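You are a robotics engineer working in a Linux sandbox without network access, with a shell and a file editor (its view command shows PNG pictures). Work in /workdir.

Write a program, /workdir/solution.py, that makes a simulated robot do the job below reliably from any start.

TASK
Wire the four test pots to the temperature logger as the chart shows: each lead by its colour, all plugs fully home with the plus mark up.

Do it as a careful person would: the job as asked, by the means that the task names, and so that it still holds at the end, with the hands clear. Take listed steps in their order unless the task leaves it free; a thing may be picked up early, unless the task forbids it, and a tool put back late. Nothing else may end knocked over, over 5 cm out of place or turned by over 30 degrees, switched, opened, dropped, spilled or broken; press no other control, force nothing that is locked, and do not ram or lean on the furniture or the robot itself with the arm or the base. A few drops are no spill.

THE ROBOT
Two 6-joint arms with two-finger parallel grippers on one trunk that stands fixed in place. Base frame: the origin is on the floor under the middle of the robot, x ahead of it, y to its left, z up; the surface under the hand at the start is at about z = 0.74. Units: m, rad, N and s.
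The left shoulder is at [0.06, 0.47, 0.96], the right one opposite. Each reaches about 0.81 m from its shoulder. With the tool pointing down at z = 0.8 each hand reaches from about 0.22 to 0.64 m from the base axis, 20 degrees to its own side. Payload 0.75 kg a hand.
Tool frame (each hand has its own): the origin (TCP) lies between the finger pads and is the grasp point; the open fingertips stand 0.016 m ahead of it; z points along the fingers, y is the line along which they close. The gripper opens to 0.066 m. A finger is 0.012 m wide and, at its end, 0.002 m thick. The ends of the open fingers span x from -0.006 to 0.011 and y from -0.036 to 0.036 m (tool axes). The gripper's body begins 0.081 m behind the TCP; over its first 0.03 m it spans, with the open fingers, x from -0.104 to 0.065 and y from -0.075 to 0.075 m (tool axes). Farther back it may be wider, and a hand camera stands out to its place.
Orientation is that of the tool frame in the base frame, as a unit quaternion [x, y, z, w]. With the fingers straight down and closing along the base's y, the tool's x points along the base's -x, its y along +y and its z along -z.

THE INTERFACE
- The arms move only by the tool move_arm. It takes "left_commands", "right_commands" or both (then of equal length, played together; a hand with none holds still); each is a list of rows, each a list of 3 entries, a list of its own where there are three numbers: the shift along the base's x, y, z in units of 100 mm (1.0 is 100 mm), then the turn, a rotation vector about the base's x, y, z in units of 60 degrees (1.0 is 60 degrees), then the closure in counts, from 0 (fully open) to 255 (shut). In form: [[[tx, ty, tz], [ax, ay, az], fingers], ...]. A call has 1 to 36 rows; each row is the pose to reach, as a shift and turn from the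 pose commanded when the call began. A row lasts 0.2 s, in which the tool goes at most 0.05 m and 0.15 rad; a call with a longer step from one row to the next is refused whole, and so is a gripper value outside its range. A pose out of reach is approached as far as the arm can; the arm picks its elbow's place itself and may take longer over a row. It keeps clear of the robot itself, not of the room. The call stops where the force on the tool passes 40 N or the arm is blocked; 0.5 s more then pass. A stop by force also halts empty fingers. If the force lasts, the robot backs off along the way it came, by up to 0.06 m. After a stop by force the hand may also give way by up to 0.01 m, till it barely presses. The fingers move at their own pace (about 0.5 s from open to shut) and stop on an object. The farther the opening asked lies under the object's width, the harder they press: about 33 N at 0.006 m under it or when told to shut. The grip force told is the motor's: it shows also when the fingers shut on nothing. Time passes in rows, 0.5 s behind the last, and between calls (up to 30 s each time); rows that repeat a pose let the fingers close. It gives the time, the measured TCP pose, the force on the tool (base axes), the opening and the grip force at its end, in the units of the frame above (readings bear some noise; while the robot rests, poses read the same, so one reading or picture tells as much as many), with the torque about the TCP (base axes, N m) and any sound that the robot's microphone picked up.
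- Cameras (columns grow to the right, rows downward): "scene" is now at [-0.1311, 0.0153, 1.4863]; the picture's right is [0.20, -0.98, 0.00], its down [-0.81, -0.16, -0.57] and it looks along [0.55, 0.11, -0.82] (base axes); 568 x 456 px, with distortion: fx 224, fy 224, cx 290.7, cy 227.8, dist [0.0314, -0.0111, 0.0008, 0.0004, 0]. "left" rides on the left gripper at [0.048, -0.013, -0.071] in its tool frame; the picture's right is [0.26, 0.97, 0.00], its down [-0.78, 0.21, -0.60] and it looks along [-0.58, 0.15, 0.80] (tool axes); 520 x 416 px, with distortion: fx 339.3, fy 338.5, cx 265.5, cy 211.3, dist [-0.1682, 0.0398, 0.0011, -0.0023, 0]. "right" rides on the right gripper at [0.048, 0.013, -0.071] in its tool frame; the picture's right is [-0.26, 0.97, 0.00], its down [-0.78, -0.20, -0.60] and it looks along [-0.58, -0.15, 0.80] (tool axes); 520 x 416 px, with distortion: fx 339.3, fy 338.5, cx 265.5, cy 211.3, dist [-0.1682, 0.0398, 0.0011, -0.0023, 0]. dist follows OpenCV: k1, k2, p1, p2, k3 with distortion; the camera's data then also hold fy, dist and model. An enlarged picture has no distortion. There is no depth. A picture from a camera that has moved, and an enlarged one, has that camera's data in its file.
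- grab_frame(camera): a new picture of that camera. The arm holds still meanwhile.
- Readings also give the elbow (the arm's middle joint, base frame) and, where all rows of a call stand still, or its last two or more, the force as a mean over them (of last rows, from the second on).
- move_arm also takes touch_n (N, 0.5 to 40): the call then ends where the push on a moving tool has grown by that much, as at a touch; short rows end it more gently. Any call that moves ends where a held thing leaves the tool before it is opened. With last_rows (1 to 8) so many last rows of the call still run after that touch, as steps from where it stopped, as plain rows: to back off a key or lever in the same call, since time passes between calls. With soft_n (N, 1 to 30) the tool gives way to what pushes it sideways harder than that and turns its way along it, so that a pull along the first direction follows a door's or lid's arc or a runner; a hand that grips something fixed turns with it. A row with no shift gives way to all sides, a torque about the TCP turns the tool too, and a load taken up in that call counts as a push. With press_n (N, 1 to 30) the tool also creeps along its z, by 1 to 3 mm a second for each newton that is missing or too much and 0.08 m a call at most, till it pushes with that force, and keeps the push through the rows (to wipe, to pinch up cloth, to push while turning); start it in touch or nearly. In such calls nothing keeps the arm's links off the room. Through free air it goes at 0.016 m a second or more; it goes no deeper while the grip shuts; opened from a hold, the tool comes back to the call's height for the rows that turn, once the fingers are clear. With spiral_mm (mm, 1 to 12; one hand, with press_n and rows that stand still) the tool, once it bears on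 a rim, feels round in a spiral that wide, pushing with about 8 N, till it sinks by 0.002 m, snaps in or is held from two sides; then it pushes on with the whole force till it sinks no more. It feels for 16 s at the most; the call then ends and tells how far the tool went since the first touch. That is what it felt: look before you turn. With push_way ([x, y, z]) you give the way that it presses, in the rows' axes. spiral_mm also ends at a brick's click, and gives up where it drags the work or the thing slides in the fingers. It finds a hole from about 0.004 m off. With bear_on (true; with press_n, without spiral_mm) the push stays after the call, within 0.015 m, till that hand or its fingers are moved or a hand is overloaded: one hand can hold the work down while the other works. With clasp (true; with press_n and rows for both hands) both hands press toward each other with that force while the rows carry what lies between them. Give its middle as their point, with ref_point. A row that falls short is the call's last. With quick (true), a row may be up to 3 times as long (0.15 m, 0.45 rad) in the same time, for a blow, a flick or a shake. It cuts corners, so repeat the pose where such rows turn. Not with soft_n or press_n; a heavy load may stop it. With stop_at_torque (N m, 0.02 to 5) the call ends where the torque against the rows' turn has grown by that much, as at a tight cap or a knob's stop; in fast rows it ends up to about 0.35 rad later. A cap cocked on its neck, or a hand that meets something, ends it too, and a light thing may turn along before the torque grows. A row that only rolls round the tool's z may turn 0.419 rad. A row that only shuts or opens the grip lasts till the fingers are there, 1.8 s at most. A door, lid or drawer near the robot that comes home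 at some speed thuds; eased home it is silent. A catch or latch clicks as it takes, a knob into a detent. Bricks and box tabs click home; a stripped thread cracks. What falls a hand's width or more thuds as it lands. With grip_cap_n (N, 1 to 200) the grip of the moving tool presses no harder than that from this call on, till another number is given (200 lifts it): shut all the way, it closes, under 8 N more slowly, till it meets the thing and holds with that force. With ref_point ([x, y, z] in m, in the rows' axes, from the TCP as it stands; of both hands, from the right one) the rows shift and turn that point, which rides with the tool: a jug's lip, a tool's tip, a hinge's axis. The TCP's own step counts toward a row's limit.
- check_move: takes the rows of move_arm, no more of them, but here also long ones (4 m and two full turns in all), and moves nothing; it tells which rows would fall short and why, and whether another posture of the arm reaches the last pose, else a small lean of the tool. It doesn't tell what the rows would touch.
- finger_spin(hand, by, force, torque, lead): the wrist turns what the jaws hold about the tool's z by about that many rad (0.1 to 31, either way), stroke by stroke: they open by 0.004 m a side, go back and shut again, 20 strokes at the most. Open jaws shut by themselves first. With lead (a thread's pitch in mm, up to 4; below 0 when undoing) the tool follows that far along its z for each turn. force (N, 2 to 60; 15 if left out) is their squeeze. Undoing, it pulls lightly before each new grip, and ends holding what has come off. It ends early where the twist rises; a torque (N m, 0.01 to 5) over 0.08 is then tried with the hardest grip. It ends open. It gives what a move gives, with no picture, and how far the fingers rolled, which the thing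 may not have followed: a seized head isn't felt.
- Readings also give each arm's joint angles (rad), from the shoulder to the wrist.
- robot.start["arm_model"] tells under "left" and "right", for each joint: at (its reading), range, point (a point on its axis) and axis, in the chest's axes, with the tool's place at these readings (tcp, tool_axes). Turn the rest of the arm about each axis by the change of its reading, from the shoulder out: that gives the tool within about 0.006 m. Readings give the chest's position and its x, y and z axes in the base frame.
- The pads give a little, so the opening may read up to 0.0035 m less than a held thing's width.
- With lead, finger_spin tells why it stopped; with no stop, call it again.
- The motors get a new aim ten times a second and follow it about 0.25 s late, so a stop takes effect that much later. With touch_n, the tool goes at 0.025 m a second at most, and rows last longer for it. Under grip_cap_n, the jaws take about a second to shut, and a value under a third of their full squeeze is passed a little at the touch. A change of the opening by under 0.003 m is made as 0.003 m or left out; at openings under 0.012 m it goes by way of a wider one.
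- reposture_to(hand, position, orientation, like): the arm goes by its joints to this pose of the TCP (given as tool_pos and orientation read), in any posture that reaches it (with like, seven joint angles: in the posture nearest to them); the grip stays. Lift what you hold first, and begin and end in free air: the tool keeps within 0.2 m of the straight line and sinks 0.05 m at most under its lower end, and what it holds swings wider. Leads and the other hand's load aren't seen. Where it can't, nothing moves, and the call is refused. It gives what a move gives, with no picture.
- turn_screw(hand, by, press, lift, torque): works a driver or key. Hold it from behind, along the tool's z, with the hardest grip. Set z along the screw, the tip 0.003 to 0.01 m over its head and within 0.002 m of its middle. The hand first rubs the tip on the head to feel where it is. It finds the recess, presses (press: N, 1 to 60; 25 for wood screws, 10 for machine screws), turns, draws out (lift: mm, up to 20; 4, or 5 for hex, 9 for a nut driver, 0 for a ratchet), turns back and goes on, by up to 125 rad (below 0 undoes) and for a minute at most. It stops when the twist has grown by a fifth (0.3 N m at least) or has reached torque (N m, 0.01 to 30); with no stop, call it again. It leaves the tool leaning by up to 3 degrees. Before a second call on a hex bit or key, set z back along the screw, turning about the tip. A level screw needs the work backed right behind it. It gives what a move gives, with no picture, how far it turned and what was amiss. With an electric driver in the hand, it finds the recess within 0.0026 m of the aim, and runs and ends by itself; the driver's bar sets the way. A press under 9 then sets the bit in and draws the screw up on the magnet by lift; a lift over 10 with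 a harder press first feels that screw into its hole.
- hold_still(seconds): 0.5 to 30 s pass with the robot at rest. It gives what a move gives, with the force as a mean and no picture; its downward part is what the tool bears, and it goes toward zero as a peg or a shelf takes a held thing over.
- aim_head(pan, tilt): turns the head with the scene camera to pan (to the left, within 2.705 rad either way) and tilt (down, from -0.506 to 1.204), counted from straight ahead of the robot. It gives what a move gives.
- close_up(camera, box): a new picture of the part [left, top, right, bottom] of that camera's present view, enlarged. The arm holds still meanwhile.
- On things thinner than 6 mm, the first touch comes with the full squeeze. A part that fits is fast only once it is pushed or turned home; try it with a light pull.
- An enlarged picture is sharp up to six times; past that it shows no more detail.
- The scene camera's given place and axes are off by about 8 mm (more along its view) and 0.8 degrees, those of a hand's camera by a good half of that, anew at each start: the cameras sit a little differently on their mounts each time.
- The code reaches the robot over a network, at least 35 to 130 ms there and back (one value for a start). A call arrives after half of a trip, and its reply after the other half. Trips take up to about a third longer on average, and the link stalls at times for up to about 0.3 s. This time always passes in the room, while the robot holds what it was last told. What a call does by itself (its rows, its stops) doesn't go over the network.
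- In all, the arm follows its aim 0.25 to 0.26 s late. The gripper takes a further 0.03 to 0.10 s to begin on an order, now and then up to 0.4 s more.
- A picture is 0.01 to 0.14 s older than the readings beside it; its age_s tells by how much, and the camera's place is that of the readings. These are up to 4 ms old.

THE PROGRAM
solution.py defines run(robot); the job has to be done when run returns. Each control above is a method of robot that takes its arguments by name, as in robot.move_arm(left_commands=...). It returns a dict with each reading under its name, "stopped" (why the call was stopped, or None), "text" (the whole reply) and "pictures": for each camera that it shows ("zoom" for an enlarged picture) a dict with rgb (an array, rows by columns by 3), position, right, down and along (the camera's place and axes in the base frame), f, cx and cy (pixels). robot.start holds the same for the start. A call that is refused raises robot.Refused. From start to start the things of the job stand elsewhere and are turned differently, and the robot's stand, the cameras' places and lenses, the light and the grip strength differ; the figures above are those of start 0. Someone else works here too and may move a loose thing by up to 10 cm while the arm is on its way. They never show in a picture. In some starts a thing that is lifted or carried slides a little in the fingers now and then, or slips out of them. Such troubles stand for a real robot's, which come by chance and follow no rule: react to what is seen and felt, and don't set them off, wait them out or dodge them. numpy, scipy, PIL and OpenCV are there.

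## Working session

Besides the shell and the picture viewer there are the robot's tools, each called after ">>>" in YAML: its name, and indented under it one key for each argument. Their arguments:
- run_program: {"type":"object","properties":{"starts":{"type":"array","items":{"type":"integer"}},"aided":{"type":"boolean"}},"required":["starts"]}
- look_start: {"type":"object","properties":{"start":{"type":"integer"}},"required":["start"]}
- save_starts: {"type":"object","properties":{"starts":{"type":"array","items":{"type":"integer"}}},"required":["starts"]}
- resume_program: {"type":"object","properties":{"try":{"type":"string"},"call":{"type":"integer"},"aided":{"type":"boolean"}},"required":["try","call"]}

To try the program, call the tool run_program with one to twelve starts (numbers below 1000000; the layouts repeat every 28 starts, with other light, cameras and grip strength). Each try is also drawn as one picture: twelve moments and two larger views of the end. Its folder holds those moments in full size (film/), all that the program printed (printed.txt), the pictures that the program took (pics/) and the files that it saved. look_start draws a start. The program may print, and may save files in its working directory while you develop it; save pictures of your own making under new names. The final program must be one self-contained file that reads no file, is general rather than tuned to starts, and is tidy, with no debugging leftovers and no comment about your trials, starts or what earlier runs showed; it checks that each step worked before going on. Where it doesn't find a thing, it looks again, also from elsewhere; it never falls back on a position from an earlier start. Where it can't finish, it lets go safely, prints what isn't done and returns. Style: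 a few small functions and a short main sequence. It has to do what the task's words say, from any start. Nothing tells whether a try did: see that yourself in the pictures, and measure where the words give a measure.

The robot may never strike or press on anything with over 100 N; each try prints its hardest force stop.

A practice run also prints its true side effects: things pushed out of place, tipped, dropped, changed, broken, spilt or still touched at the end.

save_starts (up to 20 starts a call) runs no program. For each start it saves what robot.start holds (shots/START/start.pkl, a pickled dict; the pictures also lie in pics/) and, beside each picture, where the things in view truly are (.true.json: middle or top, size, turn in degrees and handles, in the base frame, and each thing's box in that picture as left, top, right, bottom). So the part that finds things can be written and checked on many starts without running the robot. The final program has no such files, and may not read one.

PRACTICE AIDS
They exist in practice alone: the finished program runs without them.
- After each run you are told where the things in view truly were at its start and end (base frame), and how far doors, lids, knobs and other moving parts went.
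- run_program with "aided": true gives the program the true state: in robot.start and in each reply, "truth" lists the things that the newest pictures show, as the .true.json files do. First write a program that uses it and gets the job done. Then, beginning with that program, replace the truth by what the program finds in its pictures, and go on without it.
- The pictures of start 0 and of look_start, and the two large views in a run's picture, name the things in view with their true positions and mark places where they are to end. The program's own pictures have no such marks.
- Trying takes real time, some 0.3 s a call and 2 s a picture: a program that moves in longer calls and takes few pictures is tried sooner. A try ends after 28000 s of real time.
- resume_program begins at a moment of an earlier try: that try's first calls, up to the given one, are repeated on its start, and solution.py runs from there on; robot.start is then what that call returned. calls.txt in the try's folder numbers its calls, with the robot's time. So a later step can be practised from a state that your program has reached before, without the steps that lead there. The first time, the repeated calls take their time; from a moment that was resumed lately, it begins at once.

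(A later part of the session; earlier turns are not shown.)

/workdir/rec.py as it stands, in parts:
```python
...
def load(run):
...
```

View /workdir/v/m.png

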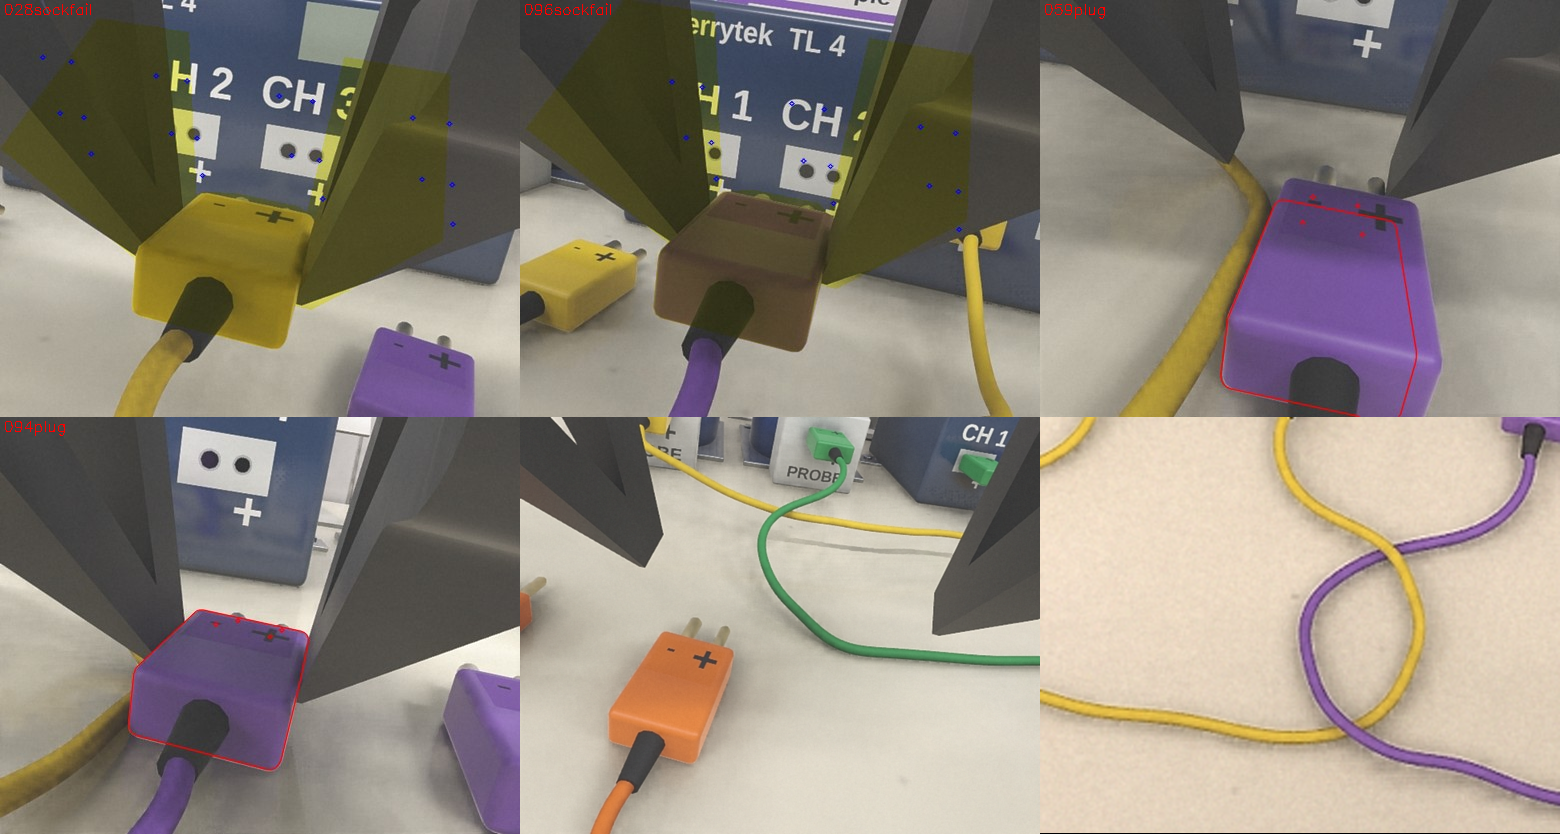

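```bash
cd /workdir; cp solution.py stub.py; cat > solution.py <<'E'
import cv2
def run(robot):
    print(robot.start['left_tool_pos'],robot.start['left_force'])
    r=robot.close_up(camera='left',box=[190,110,330,222])
    cv2.imwrite('a.png',r['pictures']['zoom']['rgb'][::-1,::-1,::-1])
    r=robot.close_up(camera='left',box=[100,60,425,320])
    cv2.imwrite('b.png',r['pictures']['zoom']['rgb'][::-1,::-1,::-1])
    print([t for t in r.get('truth',[]) if 'plug' in t['name']])
E
python3 - <<'E'
import rec
L=rec.load('014_start3'); print(L[36][1])
E
```

```text
{'camera': 'left', 'box': [91, 69, 416, 329]}
```

>>> resume_program:
  try: "014_start3"
  call: 37
  aided: true

```text
start 3: the program ran to its end; ended at 58 s after 2 calls; force stops 0; side effects: yellow lead b is still touched; picture: runs/015_start3/film.png
truly, at the start (base frame, m): yellow lead middle [0.382, 0.254, 0.743]; yellow plug middle [0.492, 0.279, 0.746], turned -95.0 degrees; yellow plug middle [0.481, 0.211, 0.746], turned -91.0 degrees; green lead middle [0.278, -0.241, 0.742]; green plug middle [0.383, -0.201, 0.746], turned -88.0 degrees; green plug middle [0.385, -0.271, 0.746], turned -88.0 degrees; orange lead middle [0.35, 0.359, 0.743]; orange plug middle [0.427, 0.435, 0.746], turned -66.0 degrees; orange plug middle [0.467, 0.373, 0.747], turned -67.0 degrees; purple lead middle [0.32, -0.047, 0.742]; purple plug middle [0.43, -0.068, 0.746], turned -119.0 degrees; purple plug middle [0.396, -0.129, 0.746], turned -119.0 degrees
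truly, at the end (base frame, m): yellow lead middle [0.393, 0.145, 0.749]; yellow plug middle [0.495, 0.279, 0.746], turned -67.0 degrees; yellow plug middle [0.499, 0.004, 0.78], turned -89.0 degrees; green lead middle [0.278, -0.241, 0.742]; green plug middle [0.383, -0.201, 0.746], turned -88.0 degrees; green plug middle [0.385, -0.271, 0.746], turned -88.0 degrees; orange lead middle [0.344, 0.344, 0.743]; orange plug middle [0.427, 0.435, 0.746], turned -66.0 degrees; orange plug middle [0.448, 0.351, 0.746], turned -55.0 degrees; purple lead middle [0.32, -0.047, 0.742]; purple plug middle [0.43, -0.068, 0.746], turned -119.0 degrees; purple plug middle [0.396, -0.129, 0.746], turned -119.0 degrees; wiring chart middle [0.821, 0.068, 0.903], turned -91.0 degrees
[0.4932, 0.0078, 0.7895] [-18.8, 17.7, 7.0]
[{'name': 'yellow plug', 'centre': [0.495, 0.279, 0.746], 'size': [0.025, 0.013, 0.06], 'yaw': -67.0, 'tilt': 90, 'foot_top_z': [0.74, 0.753]}, {'name': 'yellow plug', 'centre': [0.499, 0.004, 0.78], 'size': [0.025, 0.013, 0.06], 'yaw': -89.0, 'tilt': 90, 'foot_top_z': [0.773, 0.786]}, {'name': 'green plug', 'centre': [0.383, -0.201, 0.746], 'size': [0.025, 0.013, 0.06], 'yaw': -88.0, 'tilt': 90, 'foot_top_z': [0.74, 0.753]}, {'name': 'green plug', 'centre': [0.385, -0.271, 0.746], 'size': [0.025, 0.013, 0.06], 'yaw': -88.0, 'tilt': 90, 'foot_top_z': [0.74, 0.753]}, {'name': 'orange plug', 'centre': [0.427, 0.435, 0.746], 'size': [0.025, 0.013, 0.06], 'yaw': -66.0, 'tilt': 90, 'foot_top_z': [0.74, 0.753]}, {'name': 'orange plug', 'centre': [0.448, 0.351, 0.746], 'size': [0.025, 0.013, 0.06], 'yaw': -55.0, 'tilt': 90, 'foot_top_z': [0.74, 0.753]}, {'name': 'purple plug', 'centre': [0.43, -0.068, 0.746], 'size': [0.025, 0.013, 0.06], 'yaw': -119.0, 'tilt': 90, 'foot_top_z':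 [0.74, 0.753]}, {'name': 'purple plug', 'centre': [0.396, -0.129, 0.746], 'size': [0.025, 0.013, 0.06], 'yaw': -119.0, 'tilt': 90, 'foot_top_z': [0.74, 0.753]}]
```

```bash
cd /workdir && cp stub.py solution.py && cat stub.py && wc -l core.py && sed -n 1,420p core.py
```

```text
import sys; sys.path.insert(0,'/workdir')
import core, dbg
from rec import Rec
def run(robot):
    robot=Rec(robot); dbg.hook(robot); core.main(robot)
864 core.py
"""Wires the four test pots to the temperature logger as the chart shows.

Plug and socket frames: x is the way of insertion, y left, z up; the origin lies
between the pins (holes) on the mating face, so both frames coincide when a plug is home.
"""
import contextlib
import itertools

import cv2
import numpy as np
from numpy.linalg import inv, norm
from scipy import ndimage
from scipy.optimize import least_squares

MM = 0.001
DEG = np.pi / 180
TABLE = 0.74
GRID = 2 * MM

# Plugs: body size, marks on the top face; per colour its hue, hue range and least saturation.
BODY = np.array([34.3, 25.2, 12.7]) * MM
PIN = 14.5 * MM
PLUS, MINUS = np.array([[-8.7, -5.25, 6.35], [-8.5, 5.95, 6.35]]) * MM
LEAD, SPAN = 0.45, 0.385
COLOURS = {"orange": (22, 12, 0.45), "yellow": (49, 12, 0.40),
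           "green": (131, 35, 0.20), "purple": (275, 28, 0.18)}

# Sockets: place along the row, and printed marks as (y, z, area, dark) in mm.
SOCKET_HEIGHT = 40 * MM
ROW = {"pot 1": 0.310, "pot 2": 0.195, "CH 1": 0.075, "CH 2": 0.025,
       "CH 3": -0.025, "CH 4": -0.075, "pot 3": -0.195, "pot 4": -0.310}
HOLES = [(5.5, 0, 28, 1), (-5.5, 0, 21, 1)]
CHANNEL_MARKS = HOLES + [(-9.55, -14.9, 34, 0), (14.0, 21.75, 57, 0), (1.05, 21.8, 68, 0)]
POT_MARKS = HOLES + [(-10.55, -13.45, 34, 1), (17.95, -27.3, 27, 1), (9.55, -27.7, 32, 1),
                     (0.35, -28.0, 31, 1), (-8.3, -28.05, 35, 1), (-16.05, -28.0, 27, 1)]

# Hand (tool frame): the fingertip's lowest corner, one finger's wedge, the edges of the body.
FINGERTIP = np.array([0.0105, 0, 0.016])
FINGER = np.array([(x, y, 0.016) for x in (-0.006, 0.011) for y in (0, 0.003)]
                  + [(x, y, -0.02) for x in (-0.012, 0.017) for y in (0, 0.015)])
HAND = np.array(list(itertools.product((-0.104, -0.05, 0, 0.065), (-0.075, 0, 0.075), (-0.081, -0.111))))
FULL_GAP, NARROW_GAP = 0.066, 0.035
TILTS = np.array([22, 26, 30, 33, 36]) * DEG

# Arm: lengths of upper arm, forearm and hand; per joint half the dead band of its friction (rad) and its stiffness.
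PLATFORM = 0.165
UPPER_ARM, FOREARM, WRIST = 0.306, 0.300, 0.200
PLAY = np.array([3, 18, 6, 3.5, 3.5, 3.5]) * 1e-3
STIFFNESS = np.array([120, 280, 340, 60, 180, 60])


class Setback(Exception):
    """A step did not work out; it may be tried again."""


# ---------------------------------------------------------------- geometry

def frame(shift=(0, 0, 0), turn=(0, 0, 0)):
    pose = np.eye(4)
    pose[:3, :3] = cv2.Rodrigues(np.array(turn, float))[0]
    pose[:3, 3] = shift
    return pose


def apply(pose, points):
    return np.asarray(points, float) @ pose[:3, :3].T + pose[:3, 3]


def offset(start, end):
    """Shift and turn (base axes) that lead from one pose to another."""
    turn = end[:3, :3] @ start[:3, :3].T
    axis = np.array([turn[2, 1] - turn[1, 2], turn[0, 2] - turn[2, 0], turn[1, 0] - turn[0, 1]]) / 2
    angle = np.arctan2(norm(axis), (np.trace(turn) - 1) / 2)
    return np.r_[end[:3, 3] - start[:3, 3], axis * angle / max(norm(axis), 1e-12)]


def yaw(pose):
    return np.arctan2(pose[1, 0], pose[0, 0])


def raised(pose, height):
    return frame((0, 0, height)) @ pose


def from_axes(x, y, z, origin):
    pose = frame(origin)
    u, _, v = np.linalg.svd(np.column_stack([x, y, z]))
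    pose[:3, :3] = u @ v
    return pose


def refine(guess, misfit, doubt, start=None):
    """The pose near `guess` with the least misfit; `doubt` is the guess's error in mm and degrees."""
    unit = np.repeat(doubt, 6 // len(doubt)) * np.repeat([MM, DEG], 3)

    def pose(step):
        return guess @ frame(*np.split(step * unit, 2))

    def residuals(step):
        errors = misfit(pose(step))
        return np.r_[np.sign(errors) * np.sqrt(4 * np.log1p(errors ** 2 / 4)), step]

    first = np.zeros(6) if start is None else offset(np.eye(4), inv(guess) @ start) / unit
    return pose(least_squares(lambda shifted: residuals(shifted - 1), first + 1, max_nfev=30, ftol=1e-4).x - 1)


# ---------------------------------------------------------------- pictures

class View:
    """A picture with its camera's lens and pose."""

    def __init__(self, picture, pose=None):
        self.rgb = np.ascontiguousarray(picture["rgb"], np.uint8)
        self.focal = np.array([picture["f"], picture.get("fy", picture["f"])])
        self.centre = np.array([picture["cx"], picture["cy"]])
        self.dist = np.array(picture.get("dist", np.zeros(5)), float)
        self.clear = np.ones(self.rgb.shape[:2], np.uint8)
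        self.pose = from_axes(*(picture[key] for key in ("right", "down", "along", "position"))) if pose is None else pose

    def project(self, points):
        local = apply(inv(self.pose), points)
        depth = np.maximum(local[..., 2], MM)
        x, y = np.clip(local[..., 0] / depth, -1.5, 1.5), np.clip(local[..., 1] / depth, -1.5, 1.5)
        k1, k2, p1, p2, k3 = self.dist
        r = x * x + y * y
        gain = 1 + r * (k1 + r * (k2 + r * k3))
        bent = [x * gain + 2 * p1 * x * y + p2 * (r + 2 * x * x),
                y * gain + 2 * p2 * x * y + p1 * (r + 2 * y * y)]
        return np.stack(bent, -1) * self.focal + self.centre

    def at_height(self, point, height):
        """Slides a point along its line of sight to this height."""
        ray = point - self.pose[:3, 3]
        return point + ray * (height - point[2]) / ray[2]

    def sample(self, points, picture=None):
        """What the picture shows at a grid of points; zero outside it."""
        pixels = self.project(points).astype(np.float32)
        return cv2.remap(self.rgb if picture is None else picture, pixels[..., 0], pixels[..., 1], cv2.INTER_LINEAR)

    def cover(self, corners):
        """Notes that a convex thing in the foreground hides a part of the picture."""
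        cv2.fillConvexPoly(self.clear, cv2.convexHull(np.round(self.project(corners)).astype(np.int32)), 0)


class Camera:
    def __init__(self, robot, name):
        self.robot, self.name = robot, name
        self.lens = robot.start["pictures"][name]

    def look(self):
        self.lens = self.robot.grab_frame(camera=self.name)["pictures"][self.name]
        return View(self.lens)

    def zoom(self, point, times, pose=None):
        """An enlarged picture around a point; `pose` is the camera's, if it has moved."""
        whole = View(self.lens, pose)
        size = np.array(whole.rgb.shape[1::-1])
        corner = np.clip(whole.project(point) - size / times / 2, 0, size - size / times)
        box = [int(v) for v in np.r_[corner, corner + size / times]]
        return View(self.robot.close_up(camera=self.name, box=box)["pictures"]["zoom"])


def face_grid(pose, ys, zs, step):
    """Points on a pose's y-z plane, laid out as one sees it from the front (ranges in mm)."""
    y, z = np.meshgrid(np.arange(ys[1], ys[0], -step), np.arange(zs[1], zs[0], -step))
    return apply(pose, np.stack([0 * y, y, z], -1) * MM)


def disc(size):
    return cv2.getStructuringElement(cv2.MORPH_ELLIPSE, (int(size) | 1,) * 2)


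def blobs(mask):
    """Label picture, then centre (column, row), area and size of each connected patch."""
    _, labels, stats, centres = cv2.connectedComponentsWithStats(mask.astype(np.uint8))
    return labels, centres[1:], stats[1:, 4], stats[1:, 2:4]


def hsv_of(rgb):
    return cv2.cvtColor(cv2.GaussianBlur(rgb.astype(np.float32) / 255, (0, 0), 0.8), cv2.COLOR_RGB2HSV)


def tinted(hsv, hue, spread, saturation):
    return (abs(hsv[..., 0] - hue) < spread) & (hsv[..., 1] > saturation) & (hsv[..., 2] > 0.15)


# ---------------------------------------------------------------- sockets

def marks_of(socket):
    """The marks on the face that bears this socket, its own holes first."""
    if socket.startswith("pot"):
        return np.array(POT_MARKS)
    channels = sorted((ROW[name] - ROW[socket] for name in ROW if name.startswith("CH")), key=abs)
    return np.vstack([np.array(CHANNEL_MARKS) + [y / MM, 0, 0, 0] for y in channels])


def marks_seen(view, face, width, height, step=0.25):
    """Small dark and bright patches on a face, as rows of (y, z, area, dark) in mm."""
    grid = face_grid(face, (-width, width), (-height, height), step)
    red = cv2.GaussianBlur(view.sample(grid)[..., 0].astype(np.float32), (0, 0), 1)
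    hidden = view.sample(grid, view.clear) == 0
    wide, narrow = (np.ones((int(size / step) | 1,) * 2, np.uint8) for size in (10, 6))
    ground, ink = cv2.morphologyEx(red, cv2.MORPH_OPEN, narrow), cv2.dilate(red, narrow)
    masks = [(2 * red > ground + ink) & (ink > 1.5 * ground), red < 0.66 * cv2.morphologyEx(red, cv2.MORPH_CLOSE, wide)]
    found = []
    for dark, mask in enumerate(masks):
        _, centres, areas, sizes = blobs(mask | hidden)
        found += [(*([width, height] - centre * step), area * step ** 2, dark)
                  for centre, area, size in zip(centres, areas, sizes)
                  if area * step ** 2 > 8 and size.max() * step < 16 and size.max() < 1.9 * size.min()]
    return np.array(found).reshape(-1, 4)


def match(model, seen, reach):
    """Pairs of model marks and seen marks of the same kind and size within `reach` mm."""
    apart = norm(model[:, None, :2] - seen[None, :, :2], axis=2)
    alike = (model[:, None, 3] == seen[None, :, 3]) & (abs(np.log(seen[None, :, 2] / model[:, None, 2])) < 0.45)
    apart = np.where(alike, apart, np.inf)
    good = apart.min(1, initial=np.inf) < reach
    return np.flatnonzero(good), apart[good].argmin(1) if good.any() else []


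def spot_holes(view, guess, model, reach):
    """Moves the guess onto the pair of holes around which most marks fit."""
    seen = marks_seen(view, guess, reach + abs(model[:, 0]).max() + 15, reach + 40)
    options = []
    for left, right in itertools.permutations(seen[seen[:, 3] == 1], 2):
        span, middle = left[:2] - right[:2], (left[:2] + right[:2]) / 2
        if 9 < span[0] < 13.5 and abs(span[1]) < 1.6 and left[2] > right[2] and norm(middle) < reach:
            turn = np.array([[span[0], span[1]], [-span[1], span[0]]]) / 11
            placed = np.c_[model[:, :2] @ turn + middle, model[:, 2] * np.linalg.det(turn), model[:, 3]]
            fits = match(placed, seen, 2.5 + 0.06 * norm(model[:, :2], axis=1))[0]
            if 0 in fits and 1 in fits:
                options.append((norm(middle) / 10 - len(fits), middle, span))
    if not options:
        raise Setback("the socket's holes are not in view")
    _, middle, span = min(options, key=lambda option: option[0])
    pose = guess @ frame((0, *middle * MM), (np.arctan2(span[1], span[0]), 0, 0))
    pose[:3, 3] += (pose[:3, 3] - view.pose[:3, 3]) * (11 / norm(span) - 1)
    return pose


def find_socket(view, guess, socket, reach, doubt):
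    """The socket's pose, and how many marks bear it out."""
    model = marks_of(socket)
    pose = spot_holes(view, guess, model, reach)
    pixel = view.focal[0] * MM / norm(pose[:3, 3] - view.pose[:3, 3])
    for slack in (0.06, 0.02, 0):
        seen = marks_seen(view, pose, abs(model[:, 0]).max() + 20, 45)
        known, found = match(model, seen, 1.0 + slack * (30 + norm(model[:, :2], axis=1)))
        if len(known) < 2:
            raise Setback("the socket's marks don't fit")
        points = np.c_[np.zeros(len(known)), model[known, :2]] * MM
        pixels = view.project(apply(pose, np.c_[np.zeros(len(known)), seen[found, :2]] * MM))
        noise = np.hypot(0.2, 0.06 * pixel)
        pose = refine(guess, lambda p: (view.project(apply(p, points)) - pixels).ravel() / noise, doubt, pose)
    return pose, len(known)


def fit_holes(view, guess, doubt):
    """The socket's pose from as much of its holes' rims as the pins leave in view."""
    holes = np.array(HOLES)

    def misfit(pose, points):
        eye, points = apply(inv(pose), view.pose[:3, 3]), apply(inv(pose), points)
        on_face = (eye + (points - eye) * eye[0] / (eye[0] - points[:, :1]))[:, 1:] / MM
        return (norm(on_face[:, None] - holes[:, :2], axis=2) - np.sqrt(holes[:, 2] / np.pi)).min(1)

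    grid = face_grid(guess, (-12, 12), (-6.5, 6.5), 0.2)
    red = cv2.GaussianBlur(view.sample(grid)[..., 0].astype(np.float32), (0, 0), 1.2)
    clear = ndimage.binary_erosion(view.sample(grid, view.clear), iterations=2)
    dark = ndimage.binary_fill_holes(red < 0.66 * np.percentile(red * clear, 85))
    rims, pose = grid[dark & ~ndimage.binary_erosion(dark) & clear], guess
    for reach in (3, 1.5, 0.6):
        rim = rims[abs(misfit(pose, rims)) < reach]
        if len(rim) < 35:
            raise Setback("the socket's holes are hidden")
        pose = refine(guess, lambda p: misfit(p, rim) / reach, doubt, pose)
    return pose


# ---------------------------------------------------------------- plugs

def rounded_body(radius=1.9 * MM):
    ways = np.array([way for way in itertools.product((0, 0.5, 1), repeat=3) if max(way) == 1])
    corner = BODY / 2 - radius + radius * ways / norm(ways, axis=1)[:, None]
    return np.vstack([corner * signs for signs in itertools.product((1, -1), repeat=3)]) - [BODY[0] / 2, 0, 0]


SHELL = rounded_body()
MIDDLE = np.array([-BODY[0] / 2, 0, 0])


def outline(corners):
    """The corners of the convex outline around some pixels, and the outward normal of each side."""
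    hull = corners[cv2.convexHull(corners.astype(np.float32), returnPoints=False)[:, 0]]
    sides = np.roll(hull, -1, 0) - hull
    return hull, np.c_[sides[:, 1], -sides[:, 0]] / np.maximum(norm(sides, axis=1), 1e-9)[:, None]


def edges_near(chroma, corners, reach, count=120):
    """The pixels near an outline at which the colour falls off most steeply, where it clearly does."""
    hull, normals = outline(corners)
    ring = np.vstack([hull, hull[:1]])
    along = np.r_[0, np.cumsum(norm(np.diff(ring, axis=0), axis=1))]
    stations = (np.arange(count) + 0.5) / count * along[-1]
    points = np.stack([np.interp(stations, along, values) for values in ring.T], -1)
    rays = points[:, None] + np.arange(-reach, reach, 0.25)[:, None] * normals[np.searchsorted(along, stations) - 1, None]
    fall = -ndimage.gaussian_filter1d(ndimage.map_coordinates(chroma, rays.T[::-1], order=1, mode="nearest"), 3, 0, 1)
    steepest = fall.argmax(0)
    clear = (fall.max(0) > 0.012 * np.percentile(chroma, 99.5)) & (steepest > 0) & (steepest < len(fall) - 1)
    return rays[np.arange(count), steepest][clear]


def plus_near(view, plug):
    """The pixel in the middle of the plus mark, as a list of one, or of none if there is no such mark."""
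    x, y = np.mgrid[-5.5:5.6:0.25, -5.5:5.6:0.25]
    grid = apply(plug, PLUS + np.stack([x, y, 0 * x], -1) * MM)
    shade = cv2.GaussianBlur(view.sample(grid).max(2).astype(np.float32), (0, 0), 1)
    labels, _, areas, sizes = blobs(shade < 0.8 * cv2.morphologyEx(shade, cv2.MORPH_CLOSE, disc(18)))
    marks = np.flatnonzero((areas > 150) & (areas < 640) & (sizes.min(1) > 16))
    return np.array([view.project(grid[labels == 1 + mark].mean(0)) for mark in marks[:1]]).reshape(-1, 2)


def table_grid(xs, ys, step):
    """Points at the height of a lying plug's middle; rows run along x, columns along y."""
    x, y = np.meshgrid(np.arange(*xs, step), np.arange(*ys, step), indexing="ij")
    return np.stack([x, y, np.full_like(x, TABLE + BODY[2] / 2)], -1)


def spot_plugs(rgb, grid, colour):
    """Rough poses of the plugs of one colour on a map of the table, the clearest first."""
    hsv = hsv_of(rgb)
    tint = tinted(hsv, *COLOURS[colour]).astype(np.float32)
    dark = ((hsv[..., 2] < 0.45 * np.percentile(hsv[..., 2], 75)) * (1 - tint)).astype(np.float32)
    step = norm(grid[0, 1] - grid[0, 0]) / MM
    u, v = np.mgrid[-int(30 / step):int(30 / step) + 1, -int(30 / step):int(30 / step) + 1] * step
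    headings, scores = np.arange(0, 360, 10) * DEG, []
    for heading in headings:
        x, y = u * np.cos(heading) + v * np.sin(heading), abs(v * np.cos(heading) - u * np.sin(heading))
        body, boot = (abs(x) < 18) & (y < 12.5), (abs(x + 24) < 4) & (y < 3)
        rim = (abs(x) < 25) & (y < 19) & ~body
        scores.append(cv2.filter2D(tint, -1, body / body.sum() - 0.5 * rim / rim.sum())
                      + cv2.filter2D(dark, -1, 0.3 * boot / boot.sum()))
    best, found = np.max(scores, 0), []
    while best.max() > 0.6:
        at = np.unravel_index(best.argmax(), best.shape)
        heading = headings[np.argmax([score[at] for score in scores])]
        found.append(frame(grid[at], (0, 0, heading)) @ frame(-MIDDLE))
        best[norm(grid - grid[at], axis=2) < 0.023] = 0
    return found


def fit_plug(view, guess, colour, doubt):
    """The plug's pose from its outline and its plus mark, and whether that mark is seen."""
    pixel = view.focal[0] * MM / norm(apply(guess, MIDDLE) - view.pose[:3, 3])
    chroma = cv2.GaussianBlur(view.rgb @ np.cos((COLOURS[colour][0] - np.array([0, 120, 240])) * DEG), (0, 0), 0.8)
    noise, pose = np.hypot(0.5, 0.08 * pixel), guess
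    for reach in (6, 4, 2, 1, 0.6):
        edge = edges_near(chroma, view.project(apply(pose, SHELL)), reach * pixel + 2)
        if len(edge) < 55:
            raise Setback(f"the {colour} plug's outline is unclear")
        plus = plus_near(view, pose)[:reach < 4]

        def misfit(pose):
            hull, normals = outline(view.project(apply(pose, SHELL)))
            outside = (edge @ normals.T - (hull * normals).sum(1)).max(1)
            return np.r_[outside / 2, (plus - view.project(apply(pose, PLUS))).ravel()] / (reach * noise)

        pose = refine(guess, misfit, doubt, pose)
    return pose, len(plus) > 0


# ---------------------------------------------------------------- arms

def grasp(tilt):
    """The tool's pose in the frame of a plug that it holds by the sides, leaning forward by `tilt`."""
    return frame((-0.0205, 0, MM - BODY[2] / 2), (0, np.pi - tilt, 0)) @ frame(-FINGERTIP)


class Arm:
    """One arm and its camera. `aim` is the commanded posture; `lean` turns the tool as read into the true one."""

    def __init__(self, robot, side):
        self.robot, self.side = robot, side
        model = robot.start["arm_model"][side]
        chest = from_axes(*robot.start["chest axes"], robot.start["chest position"])
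        self.zero, self.range, points, axes = (np.delete(model[key], 2, 0) for key in ("at", "range", "point", "axis"))
        self.points, self.axes = apply(chest, points), axes @ chest[:3, :3].T
        self.tool = chest @ from_axes(*model["tool_axes"], model["tcp"])
        self.lean = np.eye(4)
        self.take(robot.start)
        self.aim, self.grip, self.shift, self.held = self.joints, 0, np.eye(4), None
        self.camera = Camera(robot, side)
        self.mount = self.given_mount = inv(self.pose) @ View(self.camera.lens).pose

    def take(self, reply):
        *axis, w = reply[self.side + "_orientation"]
        turn = np.array(axis) * 2 * np.arctan2(norm(axis), w) / max(norm(axis), 1e-9)
        self.pose = frame(reply[self.side + "_tool_pos"], turn) @ self.lean
        self.joints = self.solve(self.pose, np.delete(reply[self.side + "_joint angles"], 2))
        self.gap = reply[self.side + "_finger_gap"]
        self.force = np.array(reply[self.side + "_force"])
        self.stopped, self.heard = reply["stopped"], reply.get("heard") or ""

    def forward(self, joints):
        """The tool's pose at these joint angles, and its Jacobian."""
        link, axes, points = np.eye(4), [], []
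        for axis, point, angle in zip(self.axes, self.points, joints - self.zero):
            axes.append(link[:3, :3] @ axis)
            points.append(apply(link, point))
            turn = frame(turn=axis * angle)
            link = link @ frame(point - apply(turn, point)) @ turn
        pose = link @ self.tool @ self.lean
        return pose, np.vstack([np.cross(axes, pose[:3, 3] - np.array(points)).T, np.transpose(axes)])

    def solve(self, target, joints, count=6):
        """Joint angles for a pose; with count 3, for its position alone and with the wrist as it is."""
        joints = joints.copy()
```

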